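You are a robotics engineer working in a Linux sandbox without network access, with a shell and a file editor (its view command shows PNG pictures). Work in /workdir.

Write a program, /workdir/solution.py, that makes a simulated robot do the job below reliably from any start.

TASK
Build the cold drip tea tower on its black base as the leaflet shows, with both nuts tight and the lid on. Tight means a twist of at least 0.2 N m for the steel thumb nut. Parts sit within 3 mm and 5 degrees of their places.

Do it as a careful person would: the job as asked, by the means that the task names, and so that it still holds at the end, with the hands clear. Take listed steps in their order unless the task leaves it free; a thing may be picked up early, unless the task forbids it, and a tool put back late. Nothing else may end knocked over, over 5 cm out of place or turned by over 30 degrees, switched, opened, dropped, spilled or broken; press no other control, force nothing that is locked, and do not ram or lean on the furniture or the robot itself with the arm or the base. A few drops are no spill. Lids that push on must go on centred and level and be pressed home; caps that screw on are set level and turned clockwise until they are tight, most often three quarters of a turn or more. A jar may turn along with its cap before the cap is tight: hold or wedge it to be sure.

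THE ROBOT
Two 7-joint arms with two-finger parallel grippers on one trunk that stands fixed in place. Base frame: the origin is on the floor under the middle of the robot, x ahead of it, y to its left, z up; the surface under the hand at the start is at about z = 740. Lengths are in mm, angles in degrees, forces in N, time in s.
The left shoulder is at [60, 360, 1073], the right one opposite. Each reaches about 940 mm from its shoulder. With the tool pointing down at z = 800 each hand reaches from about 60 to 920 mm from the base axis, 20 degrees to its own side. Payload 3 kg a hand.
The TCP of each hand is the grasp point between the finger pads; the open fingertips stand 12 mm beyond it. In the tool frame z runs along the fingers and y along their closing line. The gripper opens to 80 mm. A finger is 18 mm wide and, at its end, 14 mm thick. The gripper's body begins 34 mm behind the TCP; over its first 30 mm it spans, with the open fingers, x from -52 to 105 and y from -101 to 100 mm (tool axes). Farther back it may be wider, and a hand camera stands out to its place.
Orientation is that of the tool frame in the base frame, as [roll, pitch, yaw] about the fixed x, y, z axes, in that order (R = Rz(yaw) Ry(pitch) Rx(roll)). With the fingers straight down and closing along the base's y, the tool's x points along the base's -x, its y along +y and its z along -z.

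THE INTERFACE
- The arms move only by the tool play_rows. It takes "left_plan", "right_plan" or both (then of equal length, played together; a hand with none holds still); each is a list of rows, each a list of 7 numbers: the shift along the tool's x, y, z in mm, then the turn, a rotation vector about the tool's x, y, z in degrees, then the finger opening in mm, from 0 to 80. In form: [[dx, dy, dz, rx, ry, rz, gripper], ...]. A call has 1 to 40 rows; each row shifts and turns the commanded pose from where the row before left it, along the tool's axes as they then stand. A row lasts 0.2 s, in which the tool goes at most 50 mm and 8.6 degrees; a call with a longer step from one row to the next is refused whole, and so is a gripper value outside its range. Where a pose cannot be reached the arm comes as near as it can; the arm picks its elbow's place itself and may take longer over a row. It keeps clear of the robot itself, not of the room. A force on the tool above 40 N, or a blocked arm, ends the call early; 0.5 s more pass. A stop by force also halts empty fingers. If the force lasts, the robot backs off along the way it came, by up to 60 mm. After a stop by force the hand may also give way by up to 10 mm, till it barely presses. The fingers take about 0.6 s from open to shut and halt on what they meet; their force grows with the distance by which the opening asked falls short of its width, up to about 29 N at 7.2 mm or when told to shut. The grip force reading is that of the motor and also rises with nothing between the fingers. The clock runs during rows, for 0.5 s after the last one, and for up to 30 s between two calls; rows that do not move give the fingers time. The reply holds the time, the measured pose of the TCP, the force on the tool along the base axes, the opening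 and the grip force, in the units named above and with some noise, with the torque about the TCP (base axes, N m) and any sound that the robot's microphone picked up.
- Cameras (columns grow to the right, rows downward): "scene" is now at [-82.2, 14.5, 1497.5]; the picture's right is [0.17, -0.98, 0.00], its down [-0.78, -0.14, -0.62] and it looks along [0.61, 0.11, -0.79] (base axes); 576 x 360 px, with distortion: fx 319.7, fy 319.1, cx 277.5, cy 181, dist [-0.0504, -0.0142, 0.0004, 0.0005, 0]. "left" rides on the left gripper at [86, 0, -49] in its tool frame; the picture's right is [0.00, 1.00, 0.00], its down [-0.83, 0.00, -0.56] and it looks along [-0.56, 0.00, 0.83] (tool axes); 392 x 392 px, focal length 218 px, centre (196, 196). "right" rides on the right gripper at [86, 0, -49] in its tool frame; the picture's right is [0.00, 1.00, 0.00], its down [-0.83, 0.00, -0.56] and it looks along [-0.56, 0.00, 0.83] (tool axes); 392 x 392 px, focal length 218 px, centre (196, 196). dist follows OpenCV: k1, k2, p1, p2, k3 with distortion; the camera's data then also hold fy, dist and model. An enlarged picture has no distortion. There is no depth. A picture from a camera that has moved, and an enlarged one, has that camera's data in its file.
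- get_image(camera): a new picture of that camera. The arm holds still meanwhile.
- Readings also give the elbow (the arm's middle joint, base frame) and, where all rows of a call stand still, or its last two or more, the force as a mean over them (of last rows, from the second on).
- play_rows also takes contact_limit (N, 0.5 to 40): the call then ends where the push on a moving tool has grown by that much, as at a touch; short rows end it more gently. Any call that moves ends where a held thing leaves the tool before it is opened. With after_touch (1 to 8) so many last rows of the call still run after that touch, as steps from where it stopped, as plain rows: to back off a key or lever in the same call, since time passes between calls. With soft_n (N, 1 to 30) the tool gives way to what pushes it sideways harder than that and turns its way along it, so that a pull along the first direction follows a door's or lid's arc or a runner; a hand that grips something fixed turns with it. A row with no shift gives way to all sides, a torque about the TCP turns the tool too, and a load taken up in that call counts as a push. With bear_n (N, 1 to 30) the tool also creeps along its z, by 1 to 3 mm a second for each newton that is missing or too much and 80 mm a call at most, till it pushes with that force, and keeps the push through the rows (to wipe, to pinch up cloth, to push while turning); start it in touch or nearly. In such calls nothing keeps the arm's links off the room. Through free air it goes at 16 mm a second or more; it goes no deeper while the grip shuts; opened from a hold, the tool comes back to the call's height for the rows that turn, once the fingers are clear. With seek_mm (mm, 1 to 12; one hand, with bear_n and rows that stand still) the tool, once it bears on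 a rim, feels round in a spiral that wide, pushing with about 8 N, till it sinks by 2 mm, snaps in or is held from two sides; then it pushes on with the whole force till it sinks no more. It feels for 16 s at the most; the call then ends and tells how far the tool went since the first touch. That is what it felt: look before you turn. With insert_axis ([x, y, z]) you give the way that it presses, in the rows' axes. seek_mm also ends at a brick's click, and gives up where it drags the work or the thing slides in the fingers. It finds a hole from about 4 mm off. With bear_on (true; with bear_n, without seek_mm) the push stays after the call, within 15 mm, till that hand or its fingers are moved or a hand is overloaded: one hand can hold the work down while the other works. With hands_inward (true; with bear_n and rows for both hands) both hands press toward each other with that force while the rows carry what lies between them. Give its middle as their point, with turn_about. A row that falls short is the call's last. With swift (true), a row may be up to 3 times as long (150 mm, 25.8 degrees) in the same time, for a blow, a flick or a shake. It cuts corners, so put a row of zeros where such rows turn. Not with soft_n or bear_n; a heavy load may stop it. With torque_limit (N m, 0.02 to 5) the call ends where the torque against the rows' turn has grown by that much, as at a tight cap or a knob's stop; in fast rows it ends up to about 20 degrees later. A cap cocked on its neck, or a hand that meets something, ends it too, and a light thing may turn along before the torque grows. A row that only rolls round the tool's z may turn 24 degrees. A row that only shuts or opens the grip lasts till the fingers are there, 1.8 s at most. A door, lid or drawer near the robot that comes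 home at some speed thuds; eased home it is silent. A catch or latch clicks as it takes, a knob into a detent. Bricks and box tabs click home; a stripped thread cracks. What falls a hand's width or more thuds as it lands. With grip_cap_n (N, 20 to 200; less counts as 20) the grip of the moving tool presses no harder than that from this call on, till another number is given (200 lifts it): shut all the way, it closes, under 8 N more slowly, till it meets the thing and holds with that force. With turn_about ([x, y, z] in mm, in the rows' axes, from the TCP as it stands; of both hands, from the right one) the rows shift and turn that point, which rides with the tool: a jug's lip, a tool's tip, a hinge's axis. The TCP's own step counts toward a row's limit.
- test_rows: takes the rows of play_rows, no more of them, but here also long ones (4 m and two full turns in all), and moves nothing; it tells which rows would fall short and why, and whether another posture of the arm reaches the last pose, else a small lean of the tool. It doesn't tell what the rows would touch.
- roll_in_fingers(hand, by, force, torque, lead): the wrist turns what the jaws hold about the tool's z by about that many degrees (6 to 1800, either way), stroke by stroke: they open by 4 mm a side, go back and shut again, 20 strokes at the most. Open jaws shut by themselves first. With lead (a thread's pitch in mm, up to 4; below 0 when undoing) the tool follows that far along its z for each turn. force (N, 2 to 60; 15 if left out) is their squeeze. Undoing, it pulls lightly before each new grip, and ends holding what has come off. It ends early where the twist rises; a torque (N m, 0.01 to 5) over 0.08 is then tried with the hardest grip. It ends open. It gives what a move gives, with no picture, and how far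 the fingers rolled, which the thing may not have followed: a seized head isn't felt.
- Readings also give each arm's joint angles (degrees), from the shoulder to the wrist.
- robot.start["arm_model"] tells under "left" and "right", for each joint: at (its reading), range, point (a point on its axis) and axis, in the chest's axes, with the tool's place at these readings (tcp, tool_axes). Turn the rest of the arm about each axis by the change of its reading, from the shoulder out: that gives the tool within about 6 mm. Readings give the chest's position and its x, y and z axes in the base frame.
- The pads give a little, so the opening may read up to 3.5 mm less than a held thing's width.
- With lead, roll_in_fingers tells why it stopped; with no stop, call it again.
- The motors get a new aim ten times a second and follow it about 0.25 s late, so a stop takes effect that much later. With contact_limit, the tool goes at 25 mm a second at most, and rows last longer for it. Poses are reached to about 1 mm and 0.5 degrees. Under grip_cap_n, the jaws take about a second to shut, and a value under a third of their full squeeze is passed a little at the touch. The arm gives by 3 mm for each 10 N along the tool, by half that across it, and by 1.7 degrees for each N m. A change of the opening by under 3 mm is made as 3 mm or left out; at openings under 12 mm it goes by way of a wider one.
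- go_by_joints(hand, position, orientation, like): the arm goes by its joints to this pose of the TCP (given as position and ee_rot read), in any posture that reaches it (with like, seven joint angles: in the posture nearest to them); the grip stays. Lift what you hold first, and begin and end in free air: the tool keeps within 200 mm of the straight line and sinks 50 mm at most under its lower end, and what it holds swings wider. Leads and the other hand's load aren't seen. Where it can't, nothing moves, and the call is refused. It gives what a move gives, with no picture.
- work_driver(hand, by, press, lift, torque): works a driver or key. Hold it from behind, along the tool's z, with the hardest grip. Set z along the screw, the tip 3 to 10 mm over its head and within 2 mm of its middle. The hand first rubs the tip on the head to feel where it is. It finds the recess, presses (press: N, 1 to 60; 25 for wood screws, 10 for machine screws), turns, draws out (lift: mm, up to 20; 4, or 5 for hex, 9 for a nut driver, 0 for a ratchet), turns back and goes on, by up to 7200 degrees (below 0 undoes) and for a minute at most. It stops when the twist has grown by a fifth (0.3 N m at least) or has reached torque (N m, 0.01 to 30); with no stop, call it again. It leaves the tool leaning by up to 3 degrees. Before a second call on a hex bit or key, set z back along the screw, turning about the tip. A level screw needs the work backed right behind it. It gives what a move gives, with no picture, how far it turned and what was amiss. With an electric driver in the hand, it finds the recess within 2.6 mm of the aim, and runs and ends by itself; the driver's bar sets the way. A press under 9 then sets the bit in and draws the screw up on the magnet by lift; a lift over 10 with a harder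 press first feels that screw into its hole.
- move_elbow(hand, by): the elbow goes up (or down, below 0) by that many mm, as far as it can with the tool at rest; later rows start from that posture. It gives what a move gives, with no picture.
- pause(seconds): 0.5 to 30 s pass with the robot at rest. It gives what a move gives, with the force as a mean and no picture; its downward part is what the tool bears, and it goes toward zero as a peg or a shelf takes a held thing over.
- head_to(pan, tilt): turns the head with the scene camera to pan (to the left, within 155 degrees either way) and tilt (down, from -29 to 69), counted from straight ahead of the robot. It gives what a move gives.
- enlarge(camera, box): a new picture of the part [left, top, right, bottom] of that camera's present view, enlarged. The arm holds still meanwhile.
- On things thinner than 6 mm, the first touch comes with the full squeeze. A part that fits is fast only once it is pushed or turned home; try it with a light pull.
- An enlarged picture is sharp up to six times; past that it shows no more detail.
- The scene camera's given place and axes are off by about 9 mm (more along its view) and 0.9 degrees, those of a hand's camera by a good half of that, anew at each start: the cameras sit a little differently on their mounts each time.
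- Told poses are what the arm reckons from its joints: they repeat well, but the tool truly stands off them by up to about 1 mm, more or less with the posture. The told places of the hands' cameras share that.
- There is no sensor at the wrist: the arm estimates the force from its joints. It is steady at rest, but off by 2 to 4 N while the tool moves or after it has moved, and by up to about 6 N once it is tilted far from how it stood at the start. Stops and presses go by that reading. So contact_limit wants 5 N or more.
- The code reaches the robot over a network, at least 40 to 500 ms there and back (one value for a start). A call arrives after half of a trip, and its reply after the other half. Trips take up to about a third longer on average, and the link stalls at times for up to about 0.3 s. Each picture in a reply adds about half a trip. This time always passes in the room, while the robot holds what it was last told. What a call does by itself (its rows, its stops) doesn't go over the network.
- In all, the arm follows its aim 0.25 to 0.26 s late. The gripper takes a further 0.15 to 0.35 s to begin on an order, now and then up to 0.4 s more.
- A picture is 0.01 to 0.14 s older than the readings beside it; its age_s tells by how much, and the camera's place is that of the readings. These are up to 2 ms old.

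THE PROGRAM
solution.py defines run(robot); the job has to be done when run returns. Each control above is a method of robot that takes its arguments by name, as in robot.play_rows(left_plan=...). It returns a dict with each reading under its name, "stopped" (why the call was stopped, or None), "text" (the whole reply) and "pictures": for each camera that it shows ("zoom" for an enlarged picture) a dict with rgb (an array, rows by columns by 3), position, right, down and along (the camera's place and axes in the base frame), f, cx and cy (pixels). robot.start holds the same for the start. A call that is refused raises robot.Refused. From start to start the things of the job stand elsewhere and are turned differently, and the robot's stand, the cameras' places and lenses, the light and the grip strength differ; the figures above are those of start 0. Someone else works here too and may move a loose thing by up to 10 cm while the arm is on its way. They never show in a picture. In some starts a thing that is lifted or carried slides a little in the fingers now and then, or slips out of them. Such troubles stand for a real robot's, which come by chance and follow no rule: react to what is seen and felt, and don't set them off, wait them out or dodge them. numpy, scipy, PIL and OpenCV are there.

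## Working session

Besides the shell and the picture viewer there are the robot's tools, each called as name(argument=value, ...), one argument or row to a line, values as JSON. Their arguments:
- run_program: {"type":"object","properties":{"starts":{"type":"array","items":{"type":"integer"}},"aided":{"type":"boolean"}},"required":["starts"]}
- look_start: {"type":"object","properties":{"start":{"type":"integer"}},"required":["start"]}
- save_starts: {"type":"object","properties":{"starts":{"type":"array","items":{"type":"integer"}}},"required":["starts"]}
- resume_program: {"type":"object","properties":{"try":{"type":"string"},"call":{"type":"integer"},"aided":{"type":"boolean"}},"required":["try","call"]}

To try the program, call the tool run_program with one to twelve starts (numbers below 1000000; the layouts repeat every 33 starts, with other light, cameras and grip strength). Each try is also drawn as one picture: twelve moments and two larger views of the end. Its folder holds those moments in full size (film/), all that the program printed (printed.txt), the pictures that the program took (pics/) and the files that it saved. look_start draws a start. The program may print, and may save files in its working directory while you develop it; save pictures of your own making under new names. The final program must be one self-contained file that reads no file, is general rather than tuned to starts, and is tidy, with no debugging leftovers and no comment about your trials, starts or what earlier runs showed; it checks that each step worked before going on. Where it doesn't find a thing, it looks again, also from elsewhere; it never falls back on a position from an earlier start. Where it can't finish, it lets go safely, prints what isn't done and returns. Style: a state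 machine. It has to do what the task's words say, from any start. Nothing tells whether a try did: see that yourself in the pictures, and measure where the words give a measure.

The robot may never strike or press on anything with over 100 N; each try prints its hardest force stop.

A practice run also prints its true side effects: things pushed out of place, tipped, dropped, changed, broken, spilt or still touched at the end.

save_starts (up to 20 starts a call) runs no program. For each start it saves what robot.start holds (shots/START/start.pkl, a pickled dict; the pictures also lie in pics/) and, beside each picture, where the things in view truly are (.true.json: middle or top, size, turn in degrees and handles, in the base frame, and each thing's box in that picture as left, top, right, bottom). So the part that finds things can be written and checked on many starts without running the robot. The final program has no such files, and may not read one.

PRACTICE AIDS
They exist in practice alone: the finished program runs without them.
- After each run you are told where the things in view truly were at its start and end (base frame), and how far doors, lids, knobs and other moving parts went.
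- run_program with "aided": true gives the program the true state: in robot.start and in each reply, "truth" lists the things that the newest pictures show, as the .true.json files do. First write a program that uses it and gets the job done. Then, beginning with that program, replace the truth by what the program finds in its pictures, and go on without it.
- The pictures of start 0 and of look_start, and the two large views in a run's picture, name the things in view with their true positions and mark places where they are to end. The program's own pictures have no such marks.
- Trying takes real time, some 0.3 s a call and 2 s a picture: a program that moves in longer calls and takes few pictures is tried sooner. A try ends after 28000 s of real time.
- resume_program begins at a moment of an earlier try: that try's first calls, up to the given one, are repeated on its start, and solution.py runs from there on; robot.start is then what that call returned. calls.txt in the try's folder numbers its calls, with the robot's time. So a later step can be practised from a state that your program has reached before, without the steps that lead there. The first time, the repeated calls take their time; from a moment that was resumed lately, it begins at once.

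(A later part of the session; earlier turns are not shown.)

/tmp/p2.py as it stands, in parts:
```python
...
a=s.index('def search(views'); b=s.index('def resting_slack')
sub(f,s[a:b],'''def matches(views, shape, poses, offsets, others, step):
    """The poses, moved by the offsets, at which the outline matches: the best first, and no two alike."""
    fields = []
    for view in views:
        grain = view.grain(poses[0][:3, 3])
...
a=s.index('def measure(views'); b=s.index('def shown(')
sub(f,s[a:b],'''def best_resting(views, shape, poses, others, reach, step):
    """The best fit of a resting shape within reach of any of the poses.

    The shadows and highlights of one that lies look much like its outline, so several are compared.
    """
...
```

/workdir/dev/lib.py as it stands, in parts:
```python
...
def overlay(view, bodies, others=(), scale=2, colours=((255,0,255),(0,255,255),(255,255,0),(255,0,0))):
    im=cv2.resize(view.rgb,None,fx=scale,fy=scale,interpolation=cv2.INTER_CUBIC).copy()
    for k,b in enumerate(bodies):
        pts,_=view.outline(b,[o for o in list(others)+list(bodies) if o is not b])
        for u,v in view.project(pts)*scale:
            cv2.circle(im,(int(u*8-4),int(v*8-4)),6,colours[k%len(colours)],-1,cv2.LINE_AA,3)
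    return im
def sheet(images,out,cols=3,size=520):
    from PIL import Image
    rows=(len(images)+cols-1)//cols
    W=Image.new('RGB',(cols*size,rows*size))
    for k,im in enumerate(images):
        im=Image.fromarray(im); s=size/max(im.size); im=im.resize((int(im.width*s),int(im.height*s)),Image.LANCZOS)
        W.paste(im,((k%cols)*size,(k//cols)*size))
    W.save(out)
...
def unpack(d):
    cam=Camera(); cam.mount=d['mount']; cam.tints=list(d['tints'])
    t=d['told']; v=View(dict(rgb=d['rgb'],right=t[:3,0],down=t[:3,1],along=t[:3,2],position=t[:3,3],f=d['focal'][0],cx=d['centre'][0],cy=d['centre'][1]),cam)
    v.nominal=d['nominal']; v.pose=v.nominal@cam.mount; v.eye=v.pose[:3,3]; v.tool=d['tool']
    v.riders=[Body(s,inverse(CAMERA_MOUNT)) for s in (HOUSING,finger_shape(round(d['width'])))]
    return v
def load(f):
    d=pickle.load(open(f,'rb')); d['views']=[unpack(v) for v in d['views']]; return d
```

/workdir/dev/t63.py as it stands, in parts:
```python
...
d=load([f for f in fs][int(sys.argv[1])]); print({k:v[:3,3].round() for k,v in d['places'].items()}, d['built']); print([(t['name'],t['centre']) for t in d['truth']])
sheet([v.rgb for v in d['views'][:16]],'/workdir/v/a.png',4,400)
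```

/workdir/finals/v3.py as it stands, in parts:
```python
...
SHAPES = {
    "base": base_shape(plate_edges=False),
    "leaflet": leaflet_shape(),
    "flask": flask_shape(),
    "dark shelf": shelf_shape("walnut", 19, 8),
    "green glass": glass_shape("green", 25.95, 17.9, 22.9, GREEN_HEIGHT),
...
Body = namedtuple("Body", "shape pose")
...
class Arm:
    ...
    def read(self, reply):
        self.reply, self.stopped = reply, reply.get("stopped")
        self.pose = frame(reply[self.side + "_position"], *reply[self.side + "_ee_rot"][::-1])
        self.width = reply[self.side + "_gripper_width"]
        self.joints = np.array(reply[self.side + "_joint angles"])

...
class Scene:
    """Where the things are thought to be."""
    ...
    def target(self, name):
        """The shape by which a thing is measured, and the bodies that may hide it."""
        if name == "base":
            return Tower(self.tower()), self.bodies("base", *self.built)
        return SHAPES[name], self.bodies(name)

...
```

```bash
cd /workdir && cat src/d_arm.py
```

```text
# ---------------------------------------------------------------------------------------------
# The arms
# ---------------------------------------------------------------------------------------------

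CAMERA_MOUNT = frame((86.0, 0.0, -49.2), yaw=90.0, roll=-34.17)
CAMERA_FOCAL, CAMERA_SIZE = 218.3, 392
ELBOW_STRAIGHT = 27.0
TOUCH = 6.0                 # the force, in N, that counts as a touch
ROOM = 22.0                 # the gap that a travelling arm keeps where it can
SELF_MARGIN = 30.0
# Spheres that cover the forearm: how far back from the wrist, how far aside, and the radius.
FOREARM = ((0, -8, 50), (0, 25, 50), (0, 60, 51), (0, 92, 50), (45, 92, 48), (90, 85, 46), (135, 70, 48),
           (175, 40, 58), (215, 15, 62), (255, 0, 62), (300, 0, 62), (345, 0, 62))

Leg = namedtuple("Leg", "stops gap")


class Chain:
    """An arm's joints: which poses it reaches, and where its links then are."""

    def __init__(self, start, side):
        model = start["arm_model"][side]
        chest = pose_of(start["chest position"], np.transpose(start["chest axes"]))
        self.points = apply(chest, model["point"])
        self.axes = unit(np.array(model["axis"]) @ chest[:3, :3].T)
        self.tool = chest @ pose_of(model["tcp"], np.transpose(model["tool_axes"]))
        self.at, self.limits = np.array(model["at"]), np.array(model["range"], float)
        self.limits[3, 0] = ELBOW_STRAIGHT + 3
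        self.shoulder, self.sense = self.points[0], np.sign(self.axes[0, 2])
        self.middle_twist = -self.sense * self.limits[6].mean()

    def forward(self, joints):
        """The tool's poses, and each joint's point and axis."""
        turn, shift = np.tile(np.eye(3), (len(joints), 1, 1)), np.zeros((len(joints), 3))
        points, axes = [], []
        for point, axis, angle in zip(self.points, self.axes, (joints - self.at).T):
            points.append(turn @ point + shift)
            axes.append(turn @ axis)
            turn = turn @ rotation(angle[:, None] * axis)
            shift = points[-1] - turn @ point
        return pose_of(shift, turn) @ self.tool, np.stack(points, 1), np.stack(axes, 1)

    def coordinates(self, poses):
        """Tool poses as bearing, radius and height from the shoulder, wrist twist and two leans."""
        offset = poses[:, :3, 3] - self.shoulder
        azimuth = np.degrees(np.arctan2(offset[:, 1], offset[:, 0]))
        turn = poses[:, :3, :3] @ POINTING_DOWN[:3, :3].T
        leans = unit(np.cross(turn[:, 2], UP)) * np.degrees(np.arccos(np.clip(turn[:, 2, 2:], -1, 1)))
        level = turn @ rotation(-leans)
        yaw = np.degrees(np.arctan2(level[:, 1, 0], level[:, 0, 0]))
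        twist = self.middle_twist + wrapped(yaw - azimuth - self.middle_twist)
        return np.column_stack([azimuth, length(offset[:, :2]), poses[:, 2, 3], twist, leans[:, :2]])

    def poses(self, coordinates):
        azimuth, radius, z, twist, lean_x, lean_y = np.transpose(coordinates)
        x = self.shoulder[0] + radius * np.cos(np.radians(azimuth))
        y = self.shoulder[1] + radius * np.sin(np.radians(azimuth))
        turn = rotation((azimuth + twist)[:, None] * UP) @ rotation(np.column_stack([lean_x, lean_y, 0 * z]))
        return pose_of(np.column_stack([x, y, z]), turn @ POINTING_DOWN[:3, :3])

    def between(self, first, last, pace):
        """Tool poses, one for each row, that lead from one pose to another and come to rest."""
        start, end = self.coordinates(np.array([first, last]))
        change = end - start
        way = length(np.array([np.radians(change[0]) * max(start[1], end[1]), change[1], change[2]]))
        turn = abs(change[0] + change[3]) + length(change[4:])
        count = int(1.5 * max(way / pace, turn / 8)) + 1
        time = np.minimum(np.arange(1, count + 2)[:, None] / count, 1)
        return self.poses(start + time ** 2 * (3 - 2 * time) * change)

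    def solve(self, poses):
        """Joint angles with the elbow up, and how far they are from their limits (below 0: beyond)."""
        coordinates, free = self.coordinates(poses), [0, 1, 3, 4, 5, 6]
        joints = np.tile([0.0, 10.0, 0.0, 110.0, 0.0, 60.0, 0.0], (len(poses), 1))
        joints[:, 0], joints[:, 6] = self.sense * coordinates[:, 0], -self.sense * coordinates[:, 3]
        for _ in range(16):
            tools, points, axes = self.forward(joints)
            turn = rotation_vector(poses[:, :3, :3] @ tools[:, :3, :3].transpose(0, 2, 1))
            error = np.hstack([poses[:, :3, 3] - tools[:, :3, 3], 200 * np.radians(turn)])
            change = np.concatenate([np.cross(axes, tools[:, None, :3, 3] - points), 200 * axes], 2)[:, free]
            normal = change @ change.transpose(0, 2, 1) + 20 * np.eye(6)
            step = np.degrees(np.linalg.solve(normal, change @ error[..., None])[..., 0])
            joints[:, free] += step / np.maximum(1, abs(step).max(1, keepdims=True) / 25)
            joints[:, 3] = np.maximum(joints[:, 3], ELBOW_STRAIGHT + 2)
        ease = np.minimum(joints - self.limits[:, 0], self.limits[:, 1] - joints).min(1)
        return joints, np.where(length(error) < 1, ease, -length(error))

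    def spheres(self, joints):
        """The tool's poses, and spheres (x, y, z, radius) that cover the arm from elbow to wrist."""
        tools, points, axes = self.forward(joints)
        elbow, wrist, inwards = points[:, 3], points[:, 4], self.sense * axes[:, 5]
        forearm = unit(axes[:, 4] * np.sign(((elbow - wrist) * axes[:, 4]).sum(1, keepdims=True)))
        balls = [(wrist + back * forearm + aside * inwards, radius) for back, aside, radius in FOREARM]
        balls += [(elbow, 85)] + [(tools[:, :3, 3] - back * tools[:, :3, 2], 48) for back in (180, 210, 245)]
        balls.append(((balls[0][0] + balls[-2][0]) / 2, 48))
        balls = [np.column_stack([centre, np.full(len(centre), radius)]) for centre, radius in balls]
        return tools, np.stack(balls, 1)

    def cloud(self, joints):
        """The arm and its hand in one posture, with the margin by which the other arm keeps off."""
        tools, balls = self.spheres(joints[None])
        column = [[*self.shoulder - drop * UP, 125] for drop in range(-70, 350, 70)]
        return np.vstack([balls[0], cloud_of([Body(PALM, tools[0])]), column]) + [0, 0, 0, SELF_MARGIN]

    def gaps(self, joints, cloud, opening, load=None):
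        """For each posture, the least gap to the cloud and, but for the fingers, to the table."""
        gaps = []
        for pose, balls in zip(*self.spheres(joints)):
            local = apply(inverse(pose), cloud[:, :3])
            near = length(local - [0, 0, -50]) < 220 + cloud[:, 3]
            local, radii = local[near], cloud[near, 3]
            high = cloud[cloud[:, 2] + cloud[:, 3] > balls[:, 2].min() - 120]
            found = [lowest(pose, PALM.corners) - TABLE, PALM.distance(local) - radii,
                     finger_shape(round(opening)).distance(local) - radii,
                     length(high[:, None, :3] - balls[:, :3]) - high[:, 3:] - balls[:, 3]]
            if load:
                found += [load.shape.distance(apply(inverse(load.pose), local)) - radii,
                          lowest(pose, corners_of(load)) - TABLE]
            gaps.append(min(values.min(initial=60) for values in found))
        return np.array(gaps)


class Arm:
    """One arm with its gripper and its camera."""

    def __init__(self, robot, side):
        self.robot, self.side = robot, side
        self.chain, self.camera = Chain(robot.start, side), Camera()
        self.outwards = np.sign(self.chain.shoulder[1])
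        self.home = tool_pose((340, 525 * self.outwards, 1220), 0)
        self.stowed = self.chain.cloud(self.chain.solve(self.home[None])[0][0])
        self.opening = 80.0         # the commanded opening
        self.load = None            # the held body, in the tool's frame
        self.read(robot.start)
        self.aim = self.pose        # the commanded pose, from which rows are counted

    def read(self, reply):
        self.reply, self.stopped = reply, reply.get("stopped")
        self.pose = frame(reply[self.side + "_position"], *reply[self.side + "_ee_rot"][::-1])
        self.width = reply[self.side + "_gripper_width"]
        self.joints = np.array(reply[self.side + "_joint angles"])

    def check_load(self):
        if self.load and (self.width < self.opening + 3 or "left the tool" in (self.stopped or "")):
            self.load = None
            raise Trouble("the part has left the fingers")

    @property
    def held(self):
        """The held body where it now is."""
        return Body(self.load.shape, self.pose @ self.load.pose)

    def corners(self):
        """Of the hand and its load, in the tool's frame."""
        loads = [corners_of(self.load)] if self.load else []
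        return np.vstack([PALM.corners, finger_shape(round(self.width)).corners, *loads])

    # ----- short moves, by rows

    def play(self, poses, **options):
        """Plays a row for each pose, and tells whether all of them ran."""
        for first in range(0, len(poses), 40):
            rows, aim = [], self.aim
            for pose in poses[first:first + 40]:
                step, aim = inverse(aim) @ pose, pose
                rows.append(np.r_[step[:3, 3], rotation_vector(step[:3, :3]), self.opening].tolist())
            self.read(self.robot.play_rows(**{self.side + "_plan": rows}, **options))
            distance, angle = apart(aim, self.pose)
            self.aim = self.pose if self.stopped or distance > 3 or angle > 1 else aim
            self.check_load()
            if self.stopped or distance > 15 or angle > 5:
                return False
        return True

    def refresh(self):
        """Takes new readings; they tell whether the load is still there."""
        self.play([self.aim])

    def glide(self, goal, pace, **options):
        return self.play(self.chain.between(self.aim, goal, pace), **options)

    def go(self, goal, pace=40.0):
        if not self.glide(goal, pace):
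            raise Trouble(f"the {self.side} arm was stopped ({self.stopped or 'out of reach'})")

    def rise(self, way, pace=25.0):
        self.go(shifted(self.aim, way * UP), pace)

    def steer(self, goal, point=(0, 0, 0), tolerance=0.4, tries=4):
        """Corrects the pose in small steps till a point that rides on the tool is where it belongs."""
        for attempt in range(tries):
            error = apply(goal, point) - apply(self.pose, point)
            turn = rotation_vector(goal[:3, :3] @ self.pose[:3, :3].T)
            if length(error * [1, 1, 0.3]) < tolerance and length(turn) < 1.1 * tolerance:
                break
            gain = 0.9 if attempt == 0 and length(error) > 1.5 else 0.6
            axes = rotation(gain * turn * (length(turn) > 0.5 * tolerance)) @ self.aim[:3, :3]
            nearer = pose_of(apply(self.aim, point) + gain * error - axes @ point, axes)
            if not self.glide(nearer, 4.0, contact_limit=TOUCH):
                break

    def lower(self, stretches, limit=TOUCH, up=UP):
        """Goes down by stretches of (way, way in a row), and tells whether it touched something."""
        steps = [way / np.ceil(way / pace) for way, pace in stretches if way > 0
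                 for _ in range(int(np.ceil(way / pace)))]
        return not self.play([shifted(self.aim, -way * up) for way in np.cumsum(steps)], contact_limit=limit)

    def feel_in(self):
        """Feels around under a light push till the load sinks on."""
        self.play([self.aim] * 2, bear_n=TOUCH, seek_mm=2.0)
        self.aim = self.pose

    # ----- long moves, by the joints

    def leg(self, start, end, cloud, floor=0.0, first=None):
        """The stops between two sets of coordinates, and the least gap on the way through them."""
        change = abs(end - start)
        count = int(max(change[0] / 50, change[1:3].max() / 260, length(change[4:]) / 55)) + 2
        poses = self.chain.poses(np.linspace(start, end, count))
        joints, ease = self.chain.solve(poses)
        if first is not None:
            joints[0], ease[0] = first, 0
        if ease.min() < 0:
            return Leg([], -np.inf)
        path = np.vstack([np.linspace(a, b, int(max(abs(b - a) / [2, 2, 2, 2, 5, 5, 8])) + 2)
                          for a, b in zip(joints, joints[1:])])
        if lowest(self.chain.forward(path)[0], self.corners()).min() < floor:
            return Leg([], -np.inf)
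        gaps = self.chain.gaps(path, cloud, self.width, self.load)
        # A leg out of a tight place is as good as it can be if it gets no tighter.
        gap = ROOM if not floor and gaps.min() > gaps[0] - 1 else gaps.min()
        return Leg(list(zip(poses, joints)), min(gap, ROOM))

    def exits(self, place, height, cloud, first=None):
        """The two best legs from a place up to a height, each with the coordinates of its end."""
        twists = place[3], np.clip(place[3], self.chain.middle_twist - 145, self.chain.middle_twist + 145)
        ends = [(place[0], np.clip(place[1], 330, radius), height, twist, *share * place[4:].round(1))
                for twist, share, radius in itertools.product(twists, (1, 0), (900, 740, 620, 500))]
        legs = [(self.leg(place, end, cloud, first=first), end) for end in np.array([*dict.fromkeys(ends)])]
        return sorted((entry for entry in legs if entry[0].gap > 3), key=lambda entry: -entry[0].gap)[:2]

    def route(self, goal, cloud, floor):
        """The stops of the lowest way to the goal that is in reach and has room all along."""
        start, end = self.chain.coordinates(np.array([self.pose, goal]))
        best = Leg([], 3.0)
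        for height in max(start[2], end[2]) + np.array([0, 40, 80, 130, 190, 260, 340]):
            exits = self.exits(start, height, cloud, self.joints), self.exits(end, height, cloud)
            for (up, over_start), (down, over_end) in itertools.product(*exits):
                over = self.leg(over_start, over_end, cloud, floor)
                gap = min(up.gap, over.gap, down.gap)
                if gap > best.gap:
                    best = Leg(up.stops[1:] + over.stops[1:] + down.stops[-2::-1], gap)
                if best.gap >= ROOM:
                    return best.stops
        if not best.stops:
            raise Trouble(f"the {self.side} arm has no free way")
        return best.stops

    def travel(self, goal, cloud, floor):
        """Goes to the goal; on the level part of the way, hand and load stay over the floor."""
        for pose, joints in self.route(goal, cloud, floor):
            if max(apart(self.aim, pose)) > 1.5:
                self.swing(pose, joints)

    def swing(self, pose, joints, splits=3):
        """Goes to the pose by the joints; a way that the robot refuses is asked for in halves."""
        angles = Rotation.from_matrix(pose[:3, :3]).as_euler("xyz", degrees=True)
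        try:
            self.read(self.robot.go_by_joints(hand=self.side, position=pose[:3, 3].tolist(),
                                              orientation=angles.tolist(), like=joints.tolist()))
        except self.robot.Refused:
            if not splits:
                raise
            halfway = (self.joints + joints) / 2
            self.swing(self.chain.forward(halfway[None])[0][0], halfway, splits - 1)
            self.swing(pose, joints, splits - 1)
            return
        arrived = not self.stopped and apart(self.pose, pose)[0] < 5
        self.aim = pose if arrived else self.pose
        self.check_load()
        if not arrived:
            raise Trouble(f"the {self.side} arm was stopped on its way ({self.stopped})")

    # ----- the fingers and the camera

    def set_fingers(self, opening):
        self.opening = float(np.clip(opening, 0, 80))
        self.refresh()

    def take(self, load, grip):
        """Shuts the fingers on a body, and tells whether they hold it."""
        self.set_fingers(grip.width + 0.5)
        self.set_fingers(0 if grip.rough else grip.width - 12)
        held = self.width > 3 if grip.rough else -7 < self.width - grip.width < 3
        self.load = load if held else None
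        return held

    def let_go(self, opening):
        self.load = None
        self.set_fingers(min(opening, self.width + 3.5))
        self.set_fingers(opening)

    def screw(self, torque, pitch):
        """Turns on what the fingers hold, and tells whether it has got that tight."""
        self.load = None
        self.read(self.robot.roll_in_fingers(hand=self.side, by=1800, force=15, torque=torque, lead=pitch))
        self.aim, self.opening = self.pose, self.width
        return "torque asked for" in (self.stopped or "")

    def unwind(self):
        """Rolls the hand where it is till its wrist is well inside its range."""
        twist, sense = self.joints[6], np.sign(self.chain.axes[6] @ self.chain.tool[:3, 2])
        turn = sense * (np.clip(twist, *self.chain.limits[6] + [70, -70]) - twist)
        self.play([self.aim @ frame(yaw=yaw) for yaw in np.linspace(0, turn, int(abs(turn) / 7) + 2)[1:]])

    def frame_around(self, points, room=1.1):
        """The part of the camera's picture that holds the points; None for all of it."""
        local = apply(inverse(self.pose @ CAMERA_MOUNT @ self.camera.mount), points)
        pixels = CAMERA_SIZE / 2 + CAMERA_FOCAL * local[:, :2] / np.maximum(local[:, 2:], 1)
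        pixels = np.clip(pixels, 0, CAMERA_SIZE)
        side = int(np.clip(room * np.ptp(pixels, axis=0).max() + 8, 66, CAMERA_SIZE))
        left, top = np.clip((pixels.min(0) + pixels.max(0) - side) / 2, 0, CAMERA_SIZE - side).astype(int)
        return (left, top, left + side, top + side) if side < 0.9 * CAMERA_SIZE else None

    def look(self, box=None):
        """A picture from the hand's camera, or of a part of its view."""
        if box is None:
            picture = self.robot.get_image(camera=self.side)["pictures"][self.side]
        else:
            picture = self.robot.enlarge(camera=self.side, box=[*map(int, box)])["pictures"]["zoom"]
        view, expected = View(picture, self.camera), self.pose @ CAMERA_MOUNT
        self.camera.offsets.append(np.r_[view.told[:3, 3] - expected[:3, 3],
                                         rotation_vector(view.told[:3, :3] @ expected[:3, :3].T)])
        view.place()
        view.tool = view.nominal @ inverse(CAMERA_MOUNT)
        hand = (HOUSING, finger_shape(round(self.width)))
        view.riders = [Body(shape, inverse(CAMERA_MOUNT)) for shape in hand]
        return view

    def look_at(self, *bodies, room=1.1):
        return self.look(self.frame_around(corners_of(*bodies), room))
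```

```bash
cd /workdir && cat dev/t65.py && cat dev/lib.py && cat dev/hooks.py && cat build.py
```

```text
"base measurements: visible share, yaw change"
exec(open('/workdir/dev/lib.py').read())
import collections
out=[]
for run in sorted(glob.glob('/workdir/runs/03[3-7]_start*'))+sorted(glob.glob('/workdir/runs/026_start*'))+sorted(glob.glob('/workdir/runs/021_start*')):
    for f in sorted(glob.glob(run+'/d*measure*')):
        d=pickle.load(open(f,'rb'))
        if d['name']!='base' or d['prior'] is None or 'before' not in d: continue
        v=unpack(d['views'][0]); sc=Scene(); sc.places,sc.built=dict(d['before']),d['built']
        held=[Body(SHAPES[n],p) for n,p in d.get('held',[]) if n in SHAPES]
        shape,others=sc.target('base'); b=Body(shape,sc.places['base'])
        sh=v.share(b,others+held); pose,q=d['fit']
        out.append((f,len(d['built']),bool(held),sh,len(v.outline(b,others+held)[0]),q,(pose-d['prior'])[:2,3],wrapped(bearing(pose[:3,0])-bearing(d['prior'][:3,0]),180)))
pickle.dump(out,open('/tmp/base_meas.pkl','wb'))
G=collections.defaultdict(list)
for o in out: G[o[1],not o[2]].append(o)
for k in sorted(G):
    g=G[k]; y=np.abs([o[7] for o in g]); p=np.array([length(o[6]) for o in g])
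    print(STEPS[min(k[0],8)].part,'check' if k[1] else 'carry',len(g),'share',np.percentile([o[3] for o in g],[0,50,100]),'n',np.percentile([o[4] for o in g],[0,50]),'q',np.percentile([o[5] for o in g],[5,50]),'yaw',np.percentile(y,[50,90,100]),'pos',np.percentile(p,[50,90,100]))
import pickle,json,time,sys,glob,os
_src=''.join(open(f).read()+'\n' for f in sorted(glob.glob('/workdir/src/*.py')))
open('/tmp/_lib_src.py','w').write(_src)
exec(compile(_src,'/tmp/_lib_src.py','exec'))
np.set_printoptions(precision=2,suppress=True,linewidth=200)
NAMES={'tea tower base':'base','amber tea flask':'flask','green leaf glass':'green glass','blue water glass':'blue glass','dark lower shelf':'dark shelf','pale upper shelf':'pale shelf','leaf sieve':'sieve','wooden tower lid':'lid','steel thumb nut':'first nut','tea tower leaflet':'leaflet'}
def truth_of(things):
    T={}
    for t in things:
        n=NAMES.get(t['name'])
        if n is None: continue
        if n in T: n='second nut'
        T[n]=frame([*t['centre'][:2],t['centre'][2]-t['size'][2]/2],t['yaw'])
    return T
def shot(i):
    s=pickle.load(open(f'/workdir/shots/{i%33}/start.pkl','rb'))
    return s,truth_of(json.load(open(f'/workdir/shots/{i%33}/pics/000_scene.true.json'))['things'])
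def overlay(view, bodies, others=(), scale=2, colours=((255,0,255),(0,255,255),(255,255,0),(255,0,0))):
    im=cv2.resize(view.rgb,None,fx=scale,fy=scale,interpolation=cv2.INTER_CUBIC).copy()
    for k,b in enumerate(bodies):
        pts,_=view.outline(b,[o for o in list(others)+list(bodies) if o is not b])
        for u,v in view.project(pts)*scale:
            cv2.circle(im,(int(u*8-4),int(v*8-4)),6,colours[k%len(colours)],-1,cv2.LINE_AA,3)
    return im
def sheet(images,out,cols=3,size=520):
    from PIL import Image
    rows=(len(images)+cols-1)//cols
    W=Image.new('RGB',(cols*size,rows*size))
    for k,im in enumerate(images):
        im=Image.fromarray(im); s=size/max(im.size); im=im.resize((int(im.width*s),int(im.height*s)),Image.LANCZOS)
        W.paste(im,((k%cols)*size,(k//cols)*size))
    W.save(out)
def topview(places,extra=(),title=''):
    im=np.full((700,700,3),255,np.uint8)
    def px(p): return np.stack([350-(p[...,1]-50)*0.7,700-(p[...,0]-100)*0.7],-1)
    for n,p in places.items():
        for h in SHAPES[n].hulls:
            cv2.polylines(im,[cv2.convexHull(px(apply(p,h)).astype(np.int32))],True,(0,0,0),1)
        cv2.putText(im,n,tuple(px(p[:3,3]).astype(int).tolist()),0,0.45,(200,0,0),1)
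    for b in extra:
        for h in b.shape.hulls:
            cv2.polylines(im,[cv2.convexHull(px(apply(b.pose,h)).astype(np.int32))],True,(0,0,255),1)
    for y in (360,-360): cv2.circle(im,tuple(px(np.array([60,y])).astype(int).tolist()),int(800*0.7),(0,160,0),1)
    cv2.putText(im,title,(5,20),0,0.7,(0,0,0),2)
    return im
def unpack(d):
    cam=Camera(); cam.mount=d['mount']; cam.tints=list(d['tints'])
    t=d['told']; v=View(dict(rgb=d['rgb'],right=t[:3,0],down=t[:3,1],along=t[:3,2],position=t[:3,3],f=d['focal'][0],cx=d['centre'][0],cy=d['centre'][1]),cam)
    v.nominal=d['nominal']; v.pose=v.nominal@cam.mount; v.eye=v.pose[:3,3]; v.tool=d['tool']
    v.riders=[Body(s,inverse(CAMERA_MOUNT)) for s in (HOUSING,finger_shape(round(d['width'])))]
    return v
def load(f):
    d=pickle.load(open(f,'rb')); d['views']=[unpack(v) for v in d['views']]; return d


# ============================ development hooks (not part of the final program) ================
import pickle as _pickle, time as _time, traceback as _tb, os as _os
from PIL import Image as _Image
np.set_printoptions(precision=2, suppress=True, linewidth=220)
_NAMES={'tea tower base':'base','amber tea flask':'flask','green leaf glass':'green glass','blue water glass':'blue glass','dark lower shelf':'dark shelf','pale upper shelf':'pale shelf','leaf sieve':'sieve','wooden tower lid':'lid','steel thumb nut':'nut','tea tower leaflet':'leaflet'}
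class _D: last_print=None; state=''; t=0; calls=0; pics=0; builder=None; log=[]; truth=[]; n=0; last=None
_LOG=open('log.txt','w'); _print=print
def _p(*a): _print(f'[{_D.t:6.1f} c{_D.calls}]',*a,file=_LOG,flush=True)
def print(*a):
    _p('PRINT',*a)
    if a!=_D.last_print: _print(*a)
    _D.last_print=a
class _Robot:
    def __init__(s,r): s._r=r; s.start=r.start; s.Refused=r.Refused
    def __getattr__(s,k):
        f=getattr(s._r,k)
        def g(**kw):
            try: res=f(**kw)
            except s._r.Refused as e:
                _p('REFUSED',k,e,{a:np.round(b,1) for a,b in kw.items() if a in('position','orientation','like')}); raise
            _D.calls+=1; _D.t=res.get('t',_D.t)
            if k in('get_image','enlarge'):
                _D.pics+=1
                if 'truth' in res: _D.truth=res['truth']
                return res
            _D.last=res
            side=kw.get('hand') or ('left' if 'left_plan' in kw else 'right')
            extra=[l for l in res['text'].split('\n') if l and not l.startswith(('stopped','t:','left_','right_','chest','head','left joints','right joints','truth'))]
            if k!='head_to' and (VERBOSE or extra or res['stopped']):
                rows=kw.get(side+'_plan')
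                _p('   ',k if not rows else f'rows{len(rows)}',side[0],res[side+'_position'],res[side+'_ee_rot'],'F',res[side+'_wrist_force'],'M',res[side+'_moment'],'w',res[side+'_gripper_width'],'j',[int(round(j)) for j in res[side+'_joint angles']],(res['stopped'] or '').replace('the force on the tool changed by as much as was asked','TOUCH').split('; the commanded')[0],[e for e in extra if e not in _D.log] or '')
                _D.log=[e for e in extra if 'so far' in e]
            return res
        return g
def _pose(p): return f'{p[:3,3]} yaw {bearing(p[:3,0]):.2f} lean {lean(p):.2f}'
def _overlay(view,bodies,others,tag):
    im=cv2.resize(view.rgb,None,fx=2,fy=2,interpolation=cv2.INTER_CUBIC).copy()
    for b in bodies:
        pts,_=view.outline(b,others)
        for u,v in view.project(pts)*2: cv2.circle(im,(int(u*8-4),int(v*8-4)),6,(255,0,255),-1,cv2.LINE_AA,3)
    _D.n+=1; _Image.fromarray(im).save(f'o{_D.n:03d}_{tag.replace(" ","_")}.jpg',quality=85)
def _name(shape): return next((n for n,s in SHAPES.items() if s is shape),'base' if isinstance(shape,Tower) else '?')
def _pack(v): return dict(rgb=v.rgb,told=v.told,focal=v.focal,centre=v.centre,nominal=v.nominal,mount=v.camera.mount,tints=list(v.camera.tints),tool=getattr(v,'tool',None),width=getattr(v,'width',80))
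def _dump(kind,**kw):
    for k in ('views',):
        kw[k]=[_pack(v) for v in kw[k]]
    kw['places']=dict(_D.builder.scene.places); kw['built']=list(_D.builder.scene.built); kw['truth']=_D.truth
    _pickle.dump(kw,open(f'd{_D.n:03d}_{kind}.pkl','wb'))
def _true(name,pose):
    c=[t for t in _D.truth if _NAMES.get(t['name']) and _NAMES[t['name']] in name]
    if not c: return ''
    mid=apply(pose,[0,0,SHAPES[name].corners[:,2].max()/2])
    t=min(c,key=lambda t:length(np.array(t['centre'])-mid))
    return f"| truth-est {np.array(t['centre'])-mid} yaw {t['yaw']} tilt {t.get('tilt')}"
def _wrap(owner,name,after):
    f=getattr(owner,name) if not isinstance(owner,dict) else owner[name]
    def g(*a,**k):
        r=f(*a,**k); after(r,*a,**k); return r
    if isinstance(owner,dict): owner[name]=g
    else: setattr(owner,name,g)
_G=globals()
def _a_look(r,arm,*a,**k): r.width=arm.width
_wrap(Arm,'look',_a_look)
def _a_held(r,view,load):
    n=_name(load.shape); d=r.pose@inverse(load.pose)
    _p('  held',n,f'q {r.quality:.2f} foot {r.pose[:3,3]} moved {r.pose[:3,3]-load.pose[:3,3]} turn {rotation_vector(d[:3,:3])}',_true(n,view.tool@r.pose))
    _overlay(view,[Body(load.shape,view.tool@r.pose)],[],'held_'+n); _dump('held',views=[view],name=n,prior=load.pose,fit=tuple(r))
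_wrap(_G,'measure_held',_a_held)
_accept=Scene.accept
def _acc(s,name,views,fits,held=()):
    old=s.places.get(name); shape,others=s.target(name); before=dict(s.places)
    r=_accept(s,name,views,fits,held)
    if not fits: _p('  accept',name,'no fits'); return r
    best=max(fits,key=lambda f:f.quality); pose=s.places[name] if r and name not in s.built else best.pose
    caller=__import__('sys')._getframe(1).f_code.co_name
    if caller!='confirm' or name==(_D.builder.steps[0].part if _D.builder.steps else '') or name=='base' or not r or apart(old,pose)[0]>2:
        _p('  accept',caller,name,r,'q',np.array(sorted([f.quality for f in fits])[::-1][:4]),f'col {colour_match(views,Body(shape,best.pose),[*others,*held]):.2f}',_pose(pose),'moved',pose[:3,3]-old[:3,3] if old is not None else '',_true(name,pose))
        v=(clearest(views,Body(shape,pose),others,1) or views)[0]
        _overlay(v,[Body(shape,pose)],[*others,*held],caller+'_'+name)
        if len(views)==1: _dump('measure',views=views,name=name,prior=old,fit=tuple(best),before=before,held=[(_name(o.shape),o.pose) for o in held])
    return r
Scene.accept=_acc
_adjust=Scene.adjust
def _adj(s,name,views,held):
    old=s.places[name]; r=_adjust(s,name,views,held); new=s.places[name]
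    _p('  adjust',name,r,_pose(new),'moved',new[:3,3]-old[:3,3],_true(name,new)); _overlay(views[0],[s.body(name)],s.bodies(name)+held,'adjust_'+name)
    return r
Scene.adjust=_adj
def _a_table(r,s,views):
    _D.n+=1; _dump('survey',views=views)
    if 'leaflet' in s.places: _p('  leaflet',_pose(s.places['leaflet']),_true('leaflet',s.places['leaflet']))
_wrap(Scene,'find_table',_a_table)
def _a_cal(r,camera,sightings,base): _p('  calibrate',len(sightings),_pose(r[0]),f'miss {r[1]:.2f}',camera.mount[:3,3],rotation_vector(camera.mount[:3,:3]))
_wrap(_G,'calibrate',_a_cal)
def _a_sight(r,view,*a):
    if r[0].quality<0.75: _p('  sight_base q',round(r[0].quality,2)); _overlay(view,[Body(SHAPES['base'],r[0].pose)],[],'sight')
_wrap(_G,'sight_base',_a_sight)
def _a_choose(r,pl,step):
    pick=r[0]; j,ease=pick.arm.chain.solve(pick.pose[None]); gaps=pick.arm.chain.gaps(j,pl.cloud(pick.arm,step.part),pick.grip.opening)
    _p('  choose',step.part,pick.arm.side,'direct' if r[1] else 'RELAY',f'w {pick.grip.width:.0f} tilt {180-lean(pick.pose):.0f} gap {gaps[0]:.0f} ease {ease[0]:.0f}',pick.pose[:3,3],f'part lean {lean(pl.scene.places[step.part]):.0f}')
_wrap(Planner,'choose',_a_choose)
def _where(b):
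    if not b.arm.load or b.step.support not in b.scene.places: return ''
    rel=inverse(b.scene.seat(b.step))@b.arm.held.pose
    return f"foot {b.foot_height():.1f} (entry {b.step.entry} seat {b.step.seat}) off {rel[:2,3]} lean {lean(rel):.1f} yaw {wrapped(bearing(rel[:3,0]),180):.1f}"
def _a_steer(r,arm,goal,point=(0,0,0),*a,**k): _p('  steer err',apply(goal,point)-apply(arm.pose,point),rotation_vector(goal[:3,:3]@arm.pose[:3,:3].T))
_wrap(Arm,'steer',_a_steer)
def _a_lower(r,arm,*a,**k): _p('  lower','TOUCH' if r else 'free',_where(_D.builder) if _D.state in('align','insert','settle') else '')
_wrap(Arm,'lower',_a_lower)
def _a_feel(r,arm): _p('  FEEL_IN',_where(_D.builder),arm.stopped)
_wrap(Arm,'feel_in',_a_feel)
def _a_intower(r,s,step,views):
    if r:
        p=s.places[step.part]; _p('  in tower',step.part,'off place',p[:3,3]-s.place(step),f'lean {lean(p):.1f}')
_wrap(Scene,'find_in_tower',_a_intower)
def _a_route(r,arm,goal,cloud,floor): _p('  route',arm.side,len(r),'top',round(max(p[2,3] for p,_ in r)))
if VERBOSE: _wrap(Arm,'route',_a_route)
_rng=np.random.default_rng()
if DROP and DROP[0].startswith('rand'): DROP=list(_rng.choice(['flask','dark','green','sieve','pale','first','second','blue','lid'],int(DROP[0][4:]),replace=False,p=np.array([3,1,3,3,1,2,2,3,3])/21))
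def _drop(b):
    "practice: lets the part slip, as the robot's own troubles do"
    arm=b.arm; key=b.step.part.split()[0]
    if key in DROP and arm.load:
        DROP.remove(key); tilt=_rng.uniform(-DROP_TILT,DROP_TILT)
        arm.glide(shifted(arm.aim@frame(pitch=tilt),_rng.uniform(0,60)*UP),30)
        print('INJECTED DROP',key,f'tilt {tilt:.0f}')
        w=arm.opening; row=lambda o:[0,0,0,0,0,0,o]
        b.robot.play_rows(**{arm.side+'_plan':[row(min(80,w+30))]*3}); b.robot.play_rows(**{arm.side+'_plan':[row(w)]*3})
def _a_lift(r,b):
    if r in(State.CARRY,State.SET_DOWN): _drop(b)
_wrap(Builder,'lift',_a_lift)
def _state(name):
    f=getattr(Builder,name)
    def g(b):
        _D.state=name; _p('STATE',name,b.steps[0].part if b.steps else '',f'cpu {_time.process_time():.0f} pics {_D.pics}')
        if name in('carry','insert','tighten','choose','release','recover','survey','grasp','set_down','check'): _save(b,name)
        if (name,b.steps[0].part if b.steps else '')==STOP_AT: raise SystemExit
        return f(b)
    setattr(Builder,name,g)
def _save(b,state):
    d=dict(state=state,places=b.scene.places,built=b.scene.built,table=b.scene.table,steps=[tuple(s) for s in b.steps],direct=b.direct,tight=b.tight,count=dict(b.count),disturbed=b.scene.disturbed,arm=b.arm and b.arm.side,
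      pick=b.pick and (tuple(b.pick.grip),b.pick.pose,b.pick.lift),
      arms=[dict(aim=a.aim,opening=a.opening,load=a.load and (_name(a.load.shape),a.load.pose),mount=a.camera.mount,offsets=a.camera.offsets,tints=a.camera.tints) for a in b.arms])
    _pickle.dump(d,open(f's{_D.calls:04d}_{state}.pkl','wb'))
def _restore(b,d):
    b.scene.places,b.scene.built,b.scene.table=d['places'],d['built'],d['table']
    b.steps=[s for s in STEPS if s.part in [t[0] for t in d['steps']]]; b.direct,b.tight,b.count,b.scene.disturbed=d['direct'],d['tight'],Counter(d['count']),d['disturbed']
    for a,e in zip(b.arms,d['arms']):
        a.aim,a.opening=e['aim'],e['opening']; a.load=e['load'] and Body(SHAPES[e['load'][0]],e['load'][1])
        a.camera.mount,a.camera.offsets,a.camera.tints=e['mount'],e['offsets'],e['tints']
        if a.side==d['arm']: b.arm=a
    if d['pick']: b.pick=Pick(b.arm,Grip(*d['pick'][0]),d['pick'][1],d['pick'][2],0)
    return State(d['state'])
for _s in State:
    if _s is not State.DONE: _state(_s.value)
def run(robot):
    r=_Robot(robot)
    if RESUME:
        d=_pickle.loads(RESUME); st=dict(d['start']); st.update({k:v for k,v in robot.start.items() if k!='arm_model'})
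        if 'left_position' not in robot.start: st.update(r.pause(seconds=0.5))
        r.start=st
    b=_D.builder=Builder(r)
    try:
        if RESUME:
            first=_restore(b,d); b.park=lambda: first
        if 'experiment' in _G: experiment(b)
        else: b.run()
    except SystemExit: pass
    except Exception: _tb.print_exc(file=__import__('sys').stdout)
    _p('END',f'cpu {_time.process_time():.0f} pics {_D.pics}'); _print(f'calls {_D.calls} pics {_D.pics} t {_D.t:.0f} cpu {_time.process_time():.0f}')
"""python3 build.py [final] [quiet] [stop=state:part] [resume=runs/NNN_startS/sXXXX_state.pkl] [exp=file]"""
import sys,glob,pickle,re
opt=dict((a.split('=',1)+[1])[:2] for a in sys.argv[1:])
src='\n\n'.join(open(f).read().strip('\n')+'\n' for f in sorted(glob.glob('/workdir/src/*.py')))
if 'final' not in opt:
    res=None
    if 'resume' in opt:
        d=pickle.load(open(opt['resume'],'rb')); n=int(re.search(r'start(\d+)',opt['resume']).group(1))
        s=pickle.load(open(f'/workdir/shots/{n%33}/start.pkl','rb')); s.pop('pictures'); d['start']=s; res=pickle.dumps(d)
    src+=f"\nVERBOSE={'quiet' not in opt}\nSTOP_AT={tuple(opt['stop'].replace('+',' ').split(':')) if 'stop' in opt else None}\nRESUME={res!r}\n"
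    src+=f"DROP={opt['drop'].split(',') if 'drop' in opt else []}\nDROP_TILT={opt.get('tilt',20)}\n"
    src+=open('/workdir/dev/hooks.py').read()
    if 'exp' in opt: src+=open(opt['exp']).read()
open('/workdir/solution.py','w').write(src); compile(src,'solution.py','exec'); print(len(src.split('\n')),'lines')
```

```bash
cd /workdir && cp finals/v3.py solution.py && export OMP_NUM_THREADS=1 && cat > dev/t66.py <<'EOF'
"pale shelf carry: pictures"
exec(open('/workdir/dev/lib.py').read())
out=pickle.load(open('/tmp/base_meas.pkl','rb')) if os.path.exists('/tmp/base_meas.pkl') else None
g=[o for o in out if o[1]==4 and o[2]]
g.sort(key=lambda o:o[3])
ims=[]
for o in g[::max(1,len(g)//9)][:9]:
    d=pickle.load(open(o[0],'rb')); v=unpack(d['views'][0]); sc=Scene(); sc.places,sc.built=dict(d['before']),d['built']
    held=[Body(SHAPES[n],p) for n,p in d.get('held',[]) if n in SHAPES]
    shape,others=sc.target('base'); b=Body(shape,sc.places['base'])
    im=overlay(v,[b],others+held); cv2.putText(im,f'{o[0].split("/")[-2]} sh {o[3]:.2f} yaw {o[7]:.1f}',(5,30),0,0.9,(255,0,0),2); ims.append(im)
sheet(ims,'/workdir/v/a.png')
EOF
ls /tmp/base_meas.pkl || python3 dev/t65.py; python3 dev/t66.py
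```

```text
/tmp/base_meas.pkl
```

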